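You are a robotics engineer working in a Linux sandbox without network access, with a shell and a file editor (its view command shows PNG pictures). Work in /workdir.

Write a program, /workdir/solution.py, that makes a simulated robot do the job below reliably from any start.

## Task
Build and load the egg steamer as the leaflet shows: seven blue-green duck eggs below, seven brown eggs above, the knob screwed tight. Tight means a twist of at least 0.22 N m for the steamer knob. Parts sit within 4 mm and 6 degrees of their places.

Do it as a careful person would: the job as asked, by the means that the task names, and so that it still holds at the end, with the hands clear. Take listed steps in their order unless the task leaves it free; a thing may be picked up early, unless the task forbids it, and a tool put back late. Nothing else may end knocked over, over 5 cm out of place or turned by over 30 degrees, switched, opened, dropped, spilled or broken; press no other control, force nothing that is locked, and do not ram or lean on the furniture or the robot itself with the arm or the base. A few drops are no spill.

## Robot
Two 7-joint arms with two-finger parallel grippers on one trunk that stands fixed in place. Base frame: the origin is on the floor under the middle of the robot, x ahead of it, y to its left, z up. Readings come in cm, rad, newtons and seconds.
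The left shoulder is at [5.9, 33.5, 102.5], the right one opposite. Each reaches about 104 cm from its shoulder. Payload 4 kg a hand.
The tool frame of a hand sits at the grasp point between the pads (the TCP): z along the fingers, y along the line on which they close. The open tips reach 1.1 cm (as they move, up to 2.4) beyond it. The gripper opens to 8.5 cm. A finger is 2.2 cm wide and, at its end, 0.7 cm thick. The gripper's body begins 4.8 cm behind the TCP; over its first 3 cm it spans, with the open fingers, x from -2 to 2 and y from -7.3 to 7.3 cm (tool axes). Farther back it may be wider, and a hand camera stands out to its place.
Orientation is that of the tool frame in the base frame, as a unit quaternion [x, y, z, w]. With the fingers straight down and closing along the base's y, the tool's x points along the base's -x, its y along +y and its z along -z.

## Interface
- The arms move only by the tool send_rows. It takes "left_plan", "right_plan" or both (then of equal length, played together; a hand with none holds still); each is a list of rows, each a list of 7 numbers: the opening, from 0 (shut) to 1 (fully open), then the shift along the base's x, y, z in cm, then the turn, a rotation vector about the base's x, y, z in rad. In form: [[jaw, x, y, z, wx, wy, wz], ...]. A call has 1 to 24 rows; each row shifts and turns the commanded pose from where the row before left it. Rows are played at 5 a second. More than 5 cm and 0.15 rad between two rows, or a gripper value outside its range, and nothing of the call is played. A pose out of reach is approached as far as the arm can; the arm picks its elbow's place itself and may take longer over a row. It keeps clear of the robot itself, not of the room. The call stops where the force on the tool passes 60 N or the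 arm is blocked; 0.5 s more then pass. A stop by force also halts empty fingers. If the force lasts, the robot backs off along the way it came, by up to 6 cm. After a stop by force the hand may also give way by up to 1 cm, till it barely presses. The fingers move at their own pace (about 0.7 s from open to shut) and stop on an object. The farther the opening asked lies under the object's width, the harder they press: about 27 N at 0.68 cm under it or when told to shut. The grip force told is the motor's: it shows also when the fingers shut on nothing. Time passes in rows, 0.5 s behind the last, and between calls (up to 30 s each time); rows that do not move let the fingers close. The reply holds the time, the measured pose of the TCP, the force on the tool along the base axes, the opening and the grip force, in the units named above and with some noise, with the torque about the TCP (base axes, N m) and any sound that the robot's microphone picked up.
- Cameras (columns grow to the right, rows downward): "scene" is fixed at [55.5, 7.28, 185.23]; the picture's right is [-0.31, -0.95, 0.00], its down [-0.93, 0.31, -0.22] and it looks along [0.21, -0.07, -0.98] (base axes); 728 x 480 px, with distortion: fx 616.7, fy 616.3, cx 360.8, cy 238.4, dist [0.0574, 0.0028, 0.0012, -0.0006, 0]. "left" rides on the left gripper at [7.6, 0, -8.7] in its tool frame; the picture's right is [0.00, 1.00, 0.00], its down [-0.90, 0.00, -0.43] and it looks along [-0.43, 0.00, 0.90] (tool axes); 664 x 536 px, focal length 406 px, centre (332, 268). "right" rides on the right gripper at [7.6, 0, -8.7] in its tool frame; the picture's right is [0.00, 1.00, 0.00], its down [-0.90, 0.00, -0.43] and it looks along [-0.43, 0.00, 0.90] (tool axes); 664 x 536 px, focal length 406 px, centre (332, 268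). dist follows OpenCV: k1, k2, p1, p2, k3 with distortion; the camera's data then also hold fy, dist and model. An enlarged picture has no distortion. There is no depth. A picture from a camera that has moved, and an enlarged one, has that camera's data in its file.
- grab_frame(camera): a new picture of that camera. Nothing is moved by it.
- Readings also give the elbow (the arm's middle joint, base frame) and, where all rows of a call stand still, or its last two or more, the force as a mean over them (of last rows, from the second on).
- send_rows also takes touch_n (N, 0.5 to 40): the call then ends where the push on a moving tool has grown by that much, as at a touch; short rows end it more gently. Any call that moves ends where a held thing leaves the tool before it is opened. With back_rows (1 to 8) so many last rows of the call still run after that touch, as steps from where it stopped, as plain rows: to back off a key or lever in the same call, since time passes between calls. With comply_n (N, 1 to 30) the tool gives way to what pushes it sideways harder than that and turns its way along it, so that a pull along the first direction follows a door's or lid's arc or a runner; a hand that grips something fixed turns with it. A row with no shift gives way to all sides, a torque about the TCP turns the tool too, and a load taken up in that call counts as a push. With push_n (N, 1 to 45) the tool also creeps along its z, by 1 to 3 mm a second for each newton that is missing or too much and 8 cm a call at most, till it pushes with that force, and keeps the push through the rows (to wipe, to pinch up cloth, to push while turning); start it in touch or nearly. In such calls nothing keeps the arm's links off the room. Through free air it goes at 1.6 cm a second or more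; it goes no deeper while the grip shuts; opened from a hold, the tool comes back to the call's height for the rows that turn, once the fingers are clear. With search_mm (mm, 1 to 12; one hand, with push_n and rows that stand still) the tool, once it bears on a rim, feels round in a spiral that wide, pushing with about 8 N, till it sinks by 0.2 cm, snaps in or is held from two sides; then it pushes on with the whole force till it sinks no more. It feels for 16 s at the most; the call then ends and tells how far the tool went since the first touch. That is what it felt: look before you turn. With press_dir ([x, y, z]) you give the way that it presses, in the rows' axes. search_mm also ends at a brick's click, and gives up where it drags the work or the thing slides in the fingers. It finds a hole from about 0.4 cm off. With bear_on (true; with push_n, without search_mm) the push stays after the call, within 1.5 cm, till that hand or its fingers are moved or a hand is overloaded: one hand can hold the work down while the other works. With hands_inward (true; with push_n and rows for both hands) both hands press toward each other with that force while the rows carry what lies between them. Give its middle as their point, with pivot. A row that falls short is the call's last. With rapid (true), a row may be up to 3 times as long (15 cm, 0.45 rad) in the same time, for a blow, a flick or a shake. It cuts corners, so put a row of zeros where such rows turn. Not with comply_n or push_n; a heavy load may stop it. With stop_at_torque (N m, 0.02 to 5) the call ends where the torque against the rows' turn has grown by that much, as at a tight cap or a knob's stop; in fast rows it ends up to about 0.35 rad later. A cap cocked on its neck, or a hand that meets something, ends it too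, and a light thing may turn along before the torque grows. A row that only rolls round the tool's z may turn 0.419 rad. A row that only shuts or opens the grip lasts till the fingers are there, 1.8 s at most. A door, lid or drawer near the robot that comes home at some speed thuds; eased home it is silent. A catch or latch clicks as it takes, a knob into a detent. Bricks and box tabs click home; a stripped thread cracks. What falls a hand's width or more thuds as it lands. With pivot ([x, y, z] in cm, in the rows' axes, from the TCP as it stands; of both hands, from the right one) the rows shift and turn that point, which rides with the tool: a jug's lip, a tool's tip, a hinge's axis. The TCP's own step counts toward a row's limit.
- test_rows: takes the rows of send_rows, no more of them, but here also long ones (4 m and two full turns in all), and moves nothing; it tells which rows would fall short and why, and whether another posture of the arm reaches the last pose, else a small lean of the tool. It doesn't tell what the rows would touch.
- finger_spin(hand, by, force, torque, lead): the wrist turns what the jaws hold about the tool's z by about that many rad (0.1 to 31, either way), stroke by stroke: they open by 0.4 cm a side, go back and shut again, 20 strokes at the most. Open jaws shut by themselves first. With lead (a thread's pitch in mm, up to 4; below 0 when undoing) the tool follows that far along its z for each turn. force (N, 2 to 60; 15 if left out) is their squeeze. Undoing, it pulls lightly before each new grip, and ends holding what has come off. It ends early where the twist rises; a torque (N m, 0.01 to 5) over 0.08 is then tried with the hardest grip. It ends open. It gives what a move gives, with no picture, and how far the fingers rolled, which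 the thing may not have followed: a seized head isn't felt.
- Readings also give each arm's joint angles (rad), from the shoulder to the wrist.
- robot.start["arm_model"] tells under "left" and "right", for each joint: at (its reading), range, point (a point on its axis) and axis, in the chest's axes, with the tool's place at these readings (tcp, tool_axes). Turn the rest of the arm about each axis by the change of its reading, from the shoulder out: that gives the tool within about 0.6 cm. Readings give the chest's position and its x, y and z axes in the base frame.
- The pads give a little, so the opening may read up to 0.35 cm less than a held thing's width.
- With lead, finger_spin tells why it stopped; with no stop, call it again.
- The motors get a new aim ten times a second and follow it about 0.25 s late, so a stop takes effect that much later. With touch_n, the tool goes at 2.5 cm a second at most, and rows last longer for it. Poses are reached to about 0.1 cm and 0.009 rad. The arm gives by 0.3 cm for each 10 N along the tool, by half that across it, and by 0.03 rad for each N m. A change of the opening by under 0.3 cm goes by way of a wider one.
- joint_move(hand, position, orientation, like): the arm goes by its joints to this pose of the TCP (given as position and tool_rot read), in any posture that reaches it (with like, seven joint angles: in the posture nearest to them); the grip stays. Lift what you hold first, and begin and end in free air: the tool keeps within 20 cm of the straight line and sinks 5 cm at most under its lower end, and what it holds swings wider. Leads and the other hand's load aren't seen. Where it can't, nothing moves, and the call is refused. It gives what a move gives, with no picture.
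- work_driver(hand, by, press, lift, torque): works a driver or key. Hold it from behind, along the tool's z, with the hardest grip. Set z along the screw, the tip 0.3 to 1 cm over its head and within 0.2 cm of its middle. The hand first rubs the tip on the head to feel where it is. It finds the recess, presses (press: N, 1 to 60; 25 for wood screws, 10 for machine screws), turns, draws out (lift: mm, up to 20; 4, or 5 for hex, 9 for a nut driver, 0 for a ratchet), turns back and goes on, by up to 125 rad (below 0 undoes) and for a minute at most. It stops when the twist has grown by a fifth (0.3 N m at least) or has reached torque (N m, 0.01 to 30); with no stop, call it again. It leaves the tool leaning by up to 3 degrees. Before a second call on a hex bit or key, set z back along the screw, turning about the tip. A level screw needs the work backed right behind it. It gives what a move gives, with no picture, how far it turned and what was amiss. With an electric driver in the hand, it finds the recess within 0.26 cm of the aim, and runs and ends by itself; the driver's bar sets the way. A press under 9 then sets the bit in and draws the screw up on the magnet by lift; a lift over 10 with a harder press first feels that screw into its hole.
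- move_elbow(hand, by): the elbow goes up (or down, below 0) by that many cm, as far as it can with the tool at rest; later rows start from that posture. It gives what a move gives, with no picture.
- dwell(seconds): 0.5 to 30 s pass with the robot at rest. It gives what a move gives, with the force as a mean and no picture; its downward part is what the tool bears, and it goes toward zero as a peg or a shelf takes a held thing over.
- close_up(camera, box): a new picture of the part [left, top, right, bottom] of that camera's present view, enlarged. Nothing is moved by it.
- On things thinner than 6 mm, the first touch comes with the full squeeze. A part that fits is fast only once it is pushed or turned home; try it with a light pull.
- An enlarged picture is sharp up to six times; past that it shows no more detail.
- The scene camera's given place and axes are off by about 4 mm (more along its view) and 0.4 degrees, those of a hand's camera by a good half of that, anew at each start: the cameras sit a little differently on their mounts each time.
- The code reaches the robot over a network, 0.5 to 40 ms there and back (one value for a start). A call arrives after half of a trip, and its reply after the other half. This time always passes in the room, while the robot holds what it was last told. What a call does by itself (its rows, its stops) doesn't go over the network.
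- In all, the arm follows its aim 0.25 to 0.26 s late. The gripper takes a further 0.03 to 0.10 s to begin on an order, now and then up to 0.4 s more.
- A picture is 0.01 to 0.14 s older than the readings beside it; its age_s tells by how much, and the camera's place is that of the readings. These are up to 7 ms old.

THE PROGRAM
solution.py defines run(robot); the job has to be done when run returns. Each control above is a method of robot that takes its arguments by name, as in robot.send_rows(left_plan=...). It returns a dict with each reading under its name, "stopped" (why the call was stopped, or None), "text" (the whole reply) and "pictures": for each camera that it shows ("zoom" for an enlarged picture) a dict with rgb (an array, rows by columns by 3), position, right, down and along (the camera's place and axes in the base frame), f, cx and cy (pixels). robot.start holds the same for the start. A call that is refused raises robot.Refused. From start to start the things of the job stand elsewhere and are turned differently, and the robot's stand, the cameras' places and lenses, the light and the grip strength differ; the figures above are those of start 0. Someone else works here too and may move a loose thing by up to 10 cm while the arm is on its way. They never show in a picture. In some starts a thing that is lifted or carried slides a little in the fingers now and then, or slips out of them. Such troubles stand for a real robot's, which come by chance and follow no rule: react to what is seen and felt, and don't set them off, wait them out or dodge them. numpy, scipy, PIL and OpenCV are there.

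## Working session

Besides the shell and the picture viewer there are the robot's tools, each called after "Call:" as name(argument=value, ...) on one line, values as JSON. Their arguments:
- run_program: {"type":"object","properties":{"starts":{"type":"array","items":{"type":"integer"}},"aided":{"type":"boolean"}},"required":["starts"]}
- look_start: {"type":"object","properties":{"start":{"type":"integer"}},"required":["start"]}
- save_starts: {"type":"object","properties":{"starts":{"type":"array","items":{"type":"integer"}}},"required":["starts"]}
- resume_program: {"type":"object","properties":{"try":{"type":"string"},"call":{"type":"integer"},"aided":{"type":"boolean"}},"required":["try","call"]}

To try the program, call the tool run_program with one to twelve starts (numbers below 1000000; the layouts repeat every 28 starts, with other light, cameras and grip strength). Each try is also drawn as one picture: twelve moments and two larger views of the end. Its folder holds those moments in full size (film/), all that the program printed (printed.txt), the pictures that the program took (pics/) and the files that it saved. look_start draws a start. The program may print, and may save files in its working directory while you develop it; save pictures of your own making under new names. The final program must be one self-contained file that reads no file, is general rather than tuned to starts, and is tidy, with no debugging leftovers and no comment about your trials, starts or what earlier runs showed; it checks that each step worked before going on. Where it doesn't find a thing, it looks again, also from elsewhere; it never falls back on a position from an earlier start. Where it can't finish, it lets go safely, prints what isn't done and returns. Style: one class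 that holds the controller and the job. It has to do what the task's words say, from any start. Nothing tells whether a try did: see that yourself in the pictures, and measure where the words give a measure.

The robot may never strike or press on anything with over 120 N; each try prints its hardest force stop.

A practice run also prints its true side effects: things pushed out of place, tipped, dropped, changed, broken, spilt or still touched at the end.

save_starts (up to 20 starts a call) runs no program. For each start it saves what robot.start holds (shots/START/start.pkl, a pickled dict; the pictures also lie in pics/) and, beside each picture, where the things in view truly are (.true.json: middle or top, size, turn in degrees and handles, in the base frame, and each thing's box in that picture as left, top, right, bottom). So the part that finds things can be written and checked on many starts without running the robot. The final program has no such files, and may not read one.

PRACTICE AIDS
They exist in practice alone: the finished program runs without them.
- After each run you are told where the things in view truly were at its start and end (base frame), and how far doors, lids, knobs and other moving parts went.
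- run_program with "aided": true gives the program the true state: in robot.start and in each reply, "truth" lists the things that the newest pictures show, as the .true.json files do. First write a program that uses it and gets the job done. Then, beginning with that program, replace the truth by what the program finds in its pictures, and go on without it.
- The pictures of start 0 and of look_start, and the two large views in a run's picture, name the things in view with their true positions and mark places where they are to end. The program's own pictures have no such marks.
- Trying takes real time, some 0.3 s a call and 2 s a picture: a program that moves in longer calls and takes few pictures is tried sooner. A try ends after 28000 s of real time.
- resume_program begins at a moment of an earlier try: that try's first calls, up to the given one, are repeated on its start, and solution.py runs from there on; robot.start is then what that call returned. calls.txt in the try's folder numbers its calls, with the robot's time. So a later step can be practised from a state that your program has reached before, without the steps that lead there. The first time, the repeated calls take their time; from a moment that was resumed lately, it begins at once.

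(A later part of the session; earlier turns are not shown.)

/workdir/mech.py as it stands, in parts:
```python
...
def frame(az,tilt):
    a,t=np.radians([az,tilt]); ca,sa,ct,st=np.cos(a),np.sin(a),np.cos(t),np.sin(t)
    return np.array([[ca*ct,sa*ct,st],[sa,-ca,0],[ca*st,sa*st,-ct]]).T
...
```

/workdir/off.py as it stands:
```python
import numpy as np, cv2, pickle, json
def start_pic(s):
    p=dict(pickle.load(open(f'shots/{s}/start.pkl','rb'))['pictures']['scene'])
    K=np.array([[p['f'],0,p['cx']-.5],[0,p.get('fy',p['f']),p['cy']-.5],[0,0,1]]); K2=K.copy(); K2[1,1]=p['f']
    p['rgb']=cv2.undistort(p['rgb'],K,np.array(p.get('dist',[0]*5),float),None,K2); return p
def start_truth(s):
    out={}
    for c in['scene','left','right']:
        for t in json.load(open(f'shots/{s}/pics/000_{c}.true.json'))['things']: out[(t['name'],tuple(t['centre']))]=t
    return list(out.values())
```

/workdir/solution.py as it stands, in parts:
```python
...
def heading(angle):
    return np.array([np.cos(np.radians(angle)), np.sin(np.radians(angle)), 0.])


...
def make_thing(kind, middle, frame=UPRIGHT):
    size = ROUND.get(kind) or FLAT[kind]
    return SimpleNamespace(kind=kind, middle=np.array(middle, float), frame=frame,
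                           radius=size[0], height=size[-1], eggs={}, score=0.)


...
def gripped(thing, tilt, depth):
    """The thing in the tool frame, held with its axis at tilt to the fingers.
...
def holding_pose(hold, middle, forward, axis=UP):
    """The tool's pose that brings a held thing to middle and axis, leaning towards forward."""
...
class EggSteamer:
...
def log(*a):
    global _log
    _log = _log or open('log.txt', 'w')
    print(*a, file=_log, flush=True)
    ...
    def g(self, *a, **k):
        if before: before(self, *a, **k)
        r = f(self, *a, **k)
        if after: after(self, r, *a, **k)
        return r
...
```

```bash
cd /workdir; ./el 036; ./al 036 | sed 's/(low[^)]*)//g' | cut -c1-120; echo; ./tr 036_start203 9 3 260 | head -16; echo; ./tr 036_start200 6 3 330; echo; ./tr 036_start207 6 3 330
```

```text
036_start197 bounds ('77.75', '66.0') left max 67.0 right max 61.0 low 109.0 NO WAY 1 elbow moves 10 joint 6 leant 0 trouble 0
036_start200 bounds ('77.75', '61.0') left max 73.0 right max 53.0 low 108.0 NO WAY 11 elbow moves 23 joint 18 leant 0 trouble 1
036_start203 bounds ('65.75', '75.75') left max 63.0 right max 63.0 low 104.0 NO WAY 1 elbow moves 40 joint 19 leant 0 trouble 4
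036_start204 bounds ('60.75', '78.0') left max 53.0 right max 68.0 low 105.0 NO WAY 1 elbow moves 11 joint 7 leant 0 trouble 0
036_start205 bounds ('65.75', '78.0') left max 58.0 right max 70.0 low 109.0 NO WAY 0 elbow moves 12 joint 9 leant 0 trouble 0
036_start206 bounds ('65.75', '78.0') left max 62.0 right max 63.0 low 103.0 NO WAY 2 elbow moves 20 joint 13 leant 0 trouble 1
036_start207 bounds ('70.75', '71.0') left max 63.0 right max 60.0 low 108.0 NO WAY 1 elbow moves 8 joint 11 leant 0 trouble 1
036_start208 bounds ('75.5', '66.25') left max 67.0 right max 58.0 low 109.0 NO WAY 4 elbow moves 19 joint 14 leant 0 trouble 0
036_start209 bounds ('70.75', '71.0') left max 60.0 right max 62.0 low 110.0 NO WAY 0 elbow moves 12 joint 12 leant 0 trouble 0
036_start197 hen egg 17: -0.6  | sleeve 18: -0.3  | knob 19: -0.2  | tightening 20: -1.1  | END: -1.1 
036_start200 hen egg 17: +0.3  | sleeve 18: +0.1  | knob 19: +0.2  | tightening 20: -0.1  | END: -0.1 
036_start203 
036_start204 hen egg 17: +0.2  | sleeve 18: +0.3  | knob 19: +0.4  | tightening 20: -0.1  | END: -0.1 
036_start205 hen egg 17: +0.7  | sleeve 18: +0.8  | knob 19: +0.9  | tightening 20: +0.7  | END: +0.7 
036_start206 hen egg 17: +0.7  | sleeve 18: +0.8  | knob 19: +0.8  | tightening 20: +0.4  | END: +0.4 
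036_start207 hen egg 17: -1.7  | sleeve 18: -1.7  | knob 19: -1.7  | tightening 20: -1.9  | END: -1.9 
036_start208 hen egg 17: -0.4  | sleeve 18: -0.1  | knob 19: -0.1  | tightening 20: -0.9  | END: -0.9 
036_start209 hen egg 17: -0.3  | sleeve 18: -0.3  | knob 19: -0.3  | tightening 20: -0.2  | END: -0.2 

 t=325.6 r n=1 [ 78.11 -19.66 76.44] [-13. 52. -0.] F[0.5, -0.5, 0.5] T[-0.01, 0.02, -0.01] w1.86 q[ 0.8 1.2 0.7 1.6 -0.2 -0.2 -0.7] e[ 34. -6. 118.] 
 t=327.1 r n=5 [ 78.11 -19.62 79.49] [-13. 52. -0.] F[1.0, -0.2, -0.9] T[-0.01, 0.03, 0.0] w1.86 q[ 0.8 1.1 0.7 1.6 -0.2 -0.1 -0.7] e[ 33. -7. 121.] 
 t=330.7 r n=9 [67.37 -7.13 95.93] [23. 52. -0.] F[0.0, -0.1, -0.1] T[-0.04, 0.03, 0.0] w1.86 q[ 0.5 0.5 0.2 1.9 0.4 -0.2 -0.5] e[ 25. -23. 138.] 
 settled 0.04 cm 0.00 deg
 view 23
 hold short spacer [-0.25 0. 1.97] score 0.73 -> d [-0.01 -0.05 0.09] turn [ 0.18 -0.47 0.23]
 view 24
 find rod score 0.79 at [75.03 -3.86 83.13] d [ 0.02 -0.03 0. ] turn [0. 0. 0.]
 t=335.5 r n=6 [73.73 -4.42 95.42] [24. 53. -1.] F[-0.4, -0.3, -0.3] T[0.01, 0.02, 0.0] w1.09 q[ 0.5 0.7 0.1 1.7 0.5 -0.1 -0.5] e[ 30. -22. 136.] [heard: thud, STOP 6 d thing left the tool; the commanded pose is now the measured one]
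TROUBLE RuntimeError: the short spacer is not properly in the fingers last fit rod [75.03 -3.86 83.13] 0.79 [do_job, do_step, thread, start_on_rod, move, check_hold]
 t=336.5 r n=1 [73.73 -4.43 95.42] [24. 53. -1.] F[-0.1, 0.1, -0.6] T[0.02, 0.0, -0.03] w1.9 q[ 0.5 0.7 0.1 1.7 0.5 -0.1 -0.5] e[ 30. -22. 136.] 
 t=338.2 r n=6 [70.78 -5.68 97.86] [24. 53. -1.] F[-0.5, -0.8, 0.4] T[0.0, -0.04, 0.02] w1.9 q[ 0.5 0.6 0.1 1.8 0.5 -0.1 -0.5] e[ 27. -23. 138.] 
 t=341.8 r n=12 [ 43.95 -20.04 120.03] [-0. 40. 0.] F[0.5, 0.3, 0.1] T[0.0, -0.03, -0.03] w8.45 q[ 0.8 -0.2 0.2 1.8 0.5 1.1 -0.8] e[ 0. -40. 144.] 
--
 read [102.75 -3.25 77.15] []
 t=666.1 r n=3 [95.99 -6.12 83.83] [17. 65. -0.] F[0.2, 0.4, 0.0] T[0.03, 0.03, 0.01] w8.45 q[ 0.2 1.3 -0.2 0.9 -0.3 -0.2 0.5] e[ 46. -26. 115.] 

 view 25
 find duck egg score 0.99 at [57.63 27.23 77.83] d [-0.04 0.01 0. ] turn [-0. 0. 4.]
 t=381.8 l n=15 [57.37 26.82 78.89] [53. 35. -0.] F[-0.1, 0.3, 0.6] T[0.01, 0.04, -0.02] w5.56 q[ 0.5 0.8 0.1 1.8 -2.1 -0.7 0.9] e[ 33. 19. 132.] touch_n: 4 
 t=382.8 l n=1 [57.35 26.78 78.93] [53. 35. -0.] F[-0.6, -0.2, 1.0] T[0.0, 0.03, -0.06] w4.69 q[ 0.5 0.8 0.1 1.8 -2.1 -0.7 0.9] e[ 33. 19. 132.] 
 t=384.3 l n=5 [57.35 26.72 82.01] [53. 35. -0.] F[0.1, 0.0, -0.5] T[0.0, 0.0, 0.03] w4.69 q[ 0.5 0.7 0. 1.8 -2.2 -0.7 1. ] e[ 31. 20. 134.] 
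 t=389.8 l n=18 [67.24 19.4 87.69] [-51. 35. -0.] F[0.9, -0.2, 0.3] T[-0.01, -0.01, 0.02] w4.69 q[-0.6 1.4 -1.7 1.6 -1.7 -1.1 3.1] e[ 38. 59. 109.] [left hand out of reach, approached as far as the arm can: row 15 (row 15: joint 7 at its end (1 is at the shoulder); short by 0.8 cm and 0.105 rad)]
TROUBLE RuntimeError: the left hand did not get where it was sent last fit duck egg [57.63 27.23 77.83] 0.99 [do_job, do_step, load_egg, go_to_best, travel, follow, move]
 t=391.6 l n=6 [67.15 19.39 91.81] [-51. 35. -0.] F[0.1, 0.1, -0.6] T[0.01, -0.02, -0.02] w4.69 q[-0.6 1.4 -1.8 1.6 -1.7 -1.2 3.1] e[ 39. 58. 109.] 
 t=395.5 move_ l n=0 [67.14 19.39 91.8 ] [-51. 35. -0.] F[0.0, -0.1, -1.0] T[0.01, -0.02, 0.01] w4.69 q[-0.6 1.4 -1.8 1.6 -1.7 -1.2 3.1] e[ 39. 58. 109.] hand: left, by: 25 [left hand out of reach, approached as far as the arm can: row 1]
 t=396.7 l n=3 [66.39 19.9 92.74] [-44. 35. -0.] F[-0.4, -0.3, -0.5] T[0.0, 0.0, 0.01] w4.69 q[-0.6 1.4 -1.8 1.6 -1.6 -1.2 2.9] e[ 38. 59. 111.] 

 t=1177.3 l n=1 [76.57 1.47 93.5 ] [-80. 50. -0.] F[-0.2, 0.9, 0.6] T[-0.02, 0.0, -0.02] w4.39 q[-0.2 1.3 -1.1 0.8 0.3 1. 1.1] e[ 45. 41. 116.] 
 t=1181.4 l n=17 [75.87 -0.43 93.31] [29. 50. 0.] F[0.0, 3.5, 1.2] T[0.04, 0.0, 0.0] w4.45 q[ 1.1 1.2 1.1 0.8 -0.3 1. -1.1] e[ 26. -2. 116.] 
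 t=1183.0 l n=1 [75.69 0.01 93.35] [29. 50. 1.] F[-5.9, 6.1, 2.4] T[0.15, 0.13, 0.14] w3.6 q[ 1.1 1.2 1.1 0.8 -0.2 1. -1.1] e[ 26. -1. 116.] 
 t=1187.1 l n=17 [76.61 1.28 93.35] [-80. 50. 0.] F[-1.4, 11.4, 0.4] T[0.14, -0.05, 0.04] w3.54 q[-0.2 1.3 -1.1 0.8 0.3 1. 1.2] e[ 46. 40. 115.] stop_at_torque: 0.13 
 t=1188.5 l n=1 [76.61 1.29 93.35] [-80. 50. 0.] F[0.3, -0.1, -0.9] T[-0.04, -0.01, 0.01] w4.45 q[-0.2 1.3 -1.1 0.8 0.2 1. 1.2] e[ 45. 40. 115.] 
 t=1192.6 l n=17 [75.74 -0.51 93.21] [29. 50. 0.] F[0.4, 2.0, -0.2] T[0.0, -0.03, -0.03] w4.5 q[ 1.1 1.2 1.1 0.8 -0.3 1. -1.1] e[ 25. -2. 116.] 
TROUBLE RuntimeError: the left hand did not get where it was sent last fit knob [76.61 0.74 92.97] 0.82 [do_job, do_step, tighten_knob, regrip, turn_to, move]
 t=1193.5 l n=1 [75.73 -0.66 93.19] [30. 50. -0.] F[0.4, -0.3, -0.9] T[-0.03, -0.03, 0.01] w5.32 q[ 1.1 1.2 1.1 0.8 -0.3 1. -1.1] e[ 26. -2. 116.] 
 t=1195.3 l n=6 [73.13 -2.16 95.84] [30. 50. -1.] F[0.2, 0.9, -0.4] T[0.0, 0.02, 0.02] w5.32 q[ 1.1 1.2 1.2 0.9 -0.3 1. -1.1] e[ 23. -2. 118.] 
 t=1199.8 l n=14 [ 43.92 19.86 119.99] [ 0. 40. -0.] F[-0.1, -0.7, -0.1] T[0.04, 0.02, 0.03] w8.48 q[ 2.6 0.4 2.5 1.8 -0.1 0.9 -0.1] e[ -7. 24. 141.] 
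```

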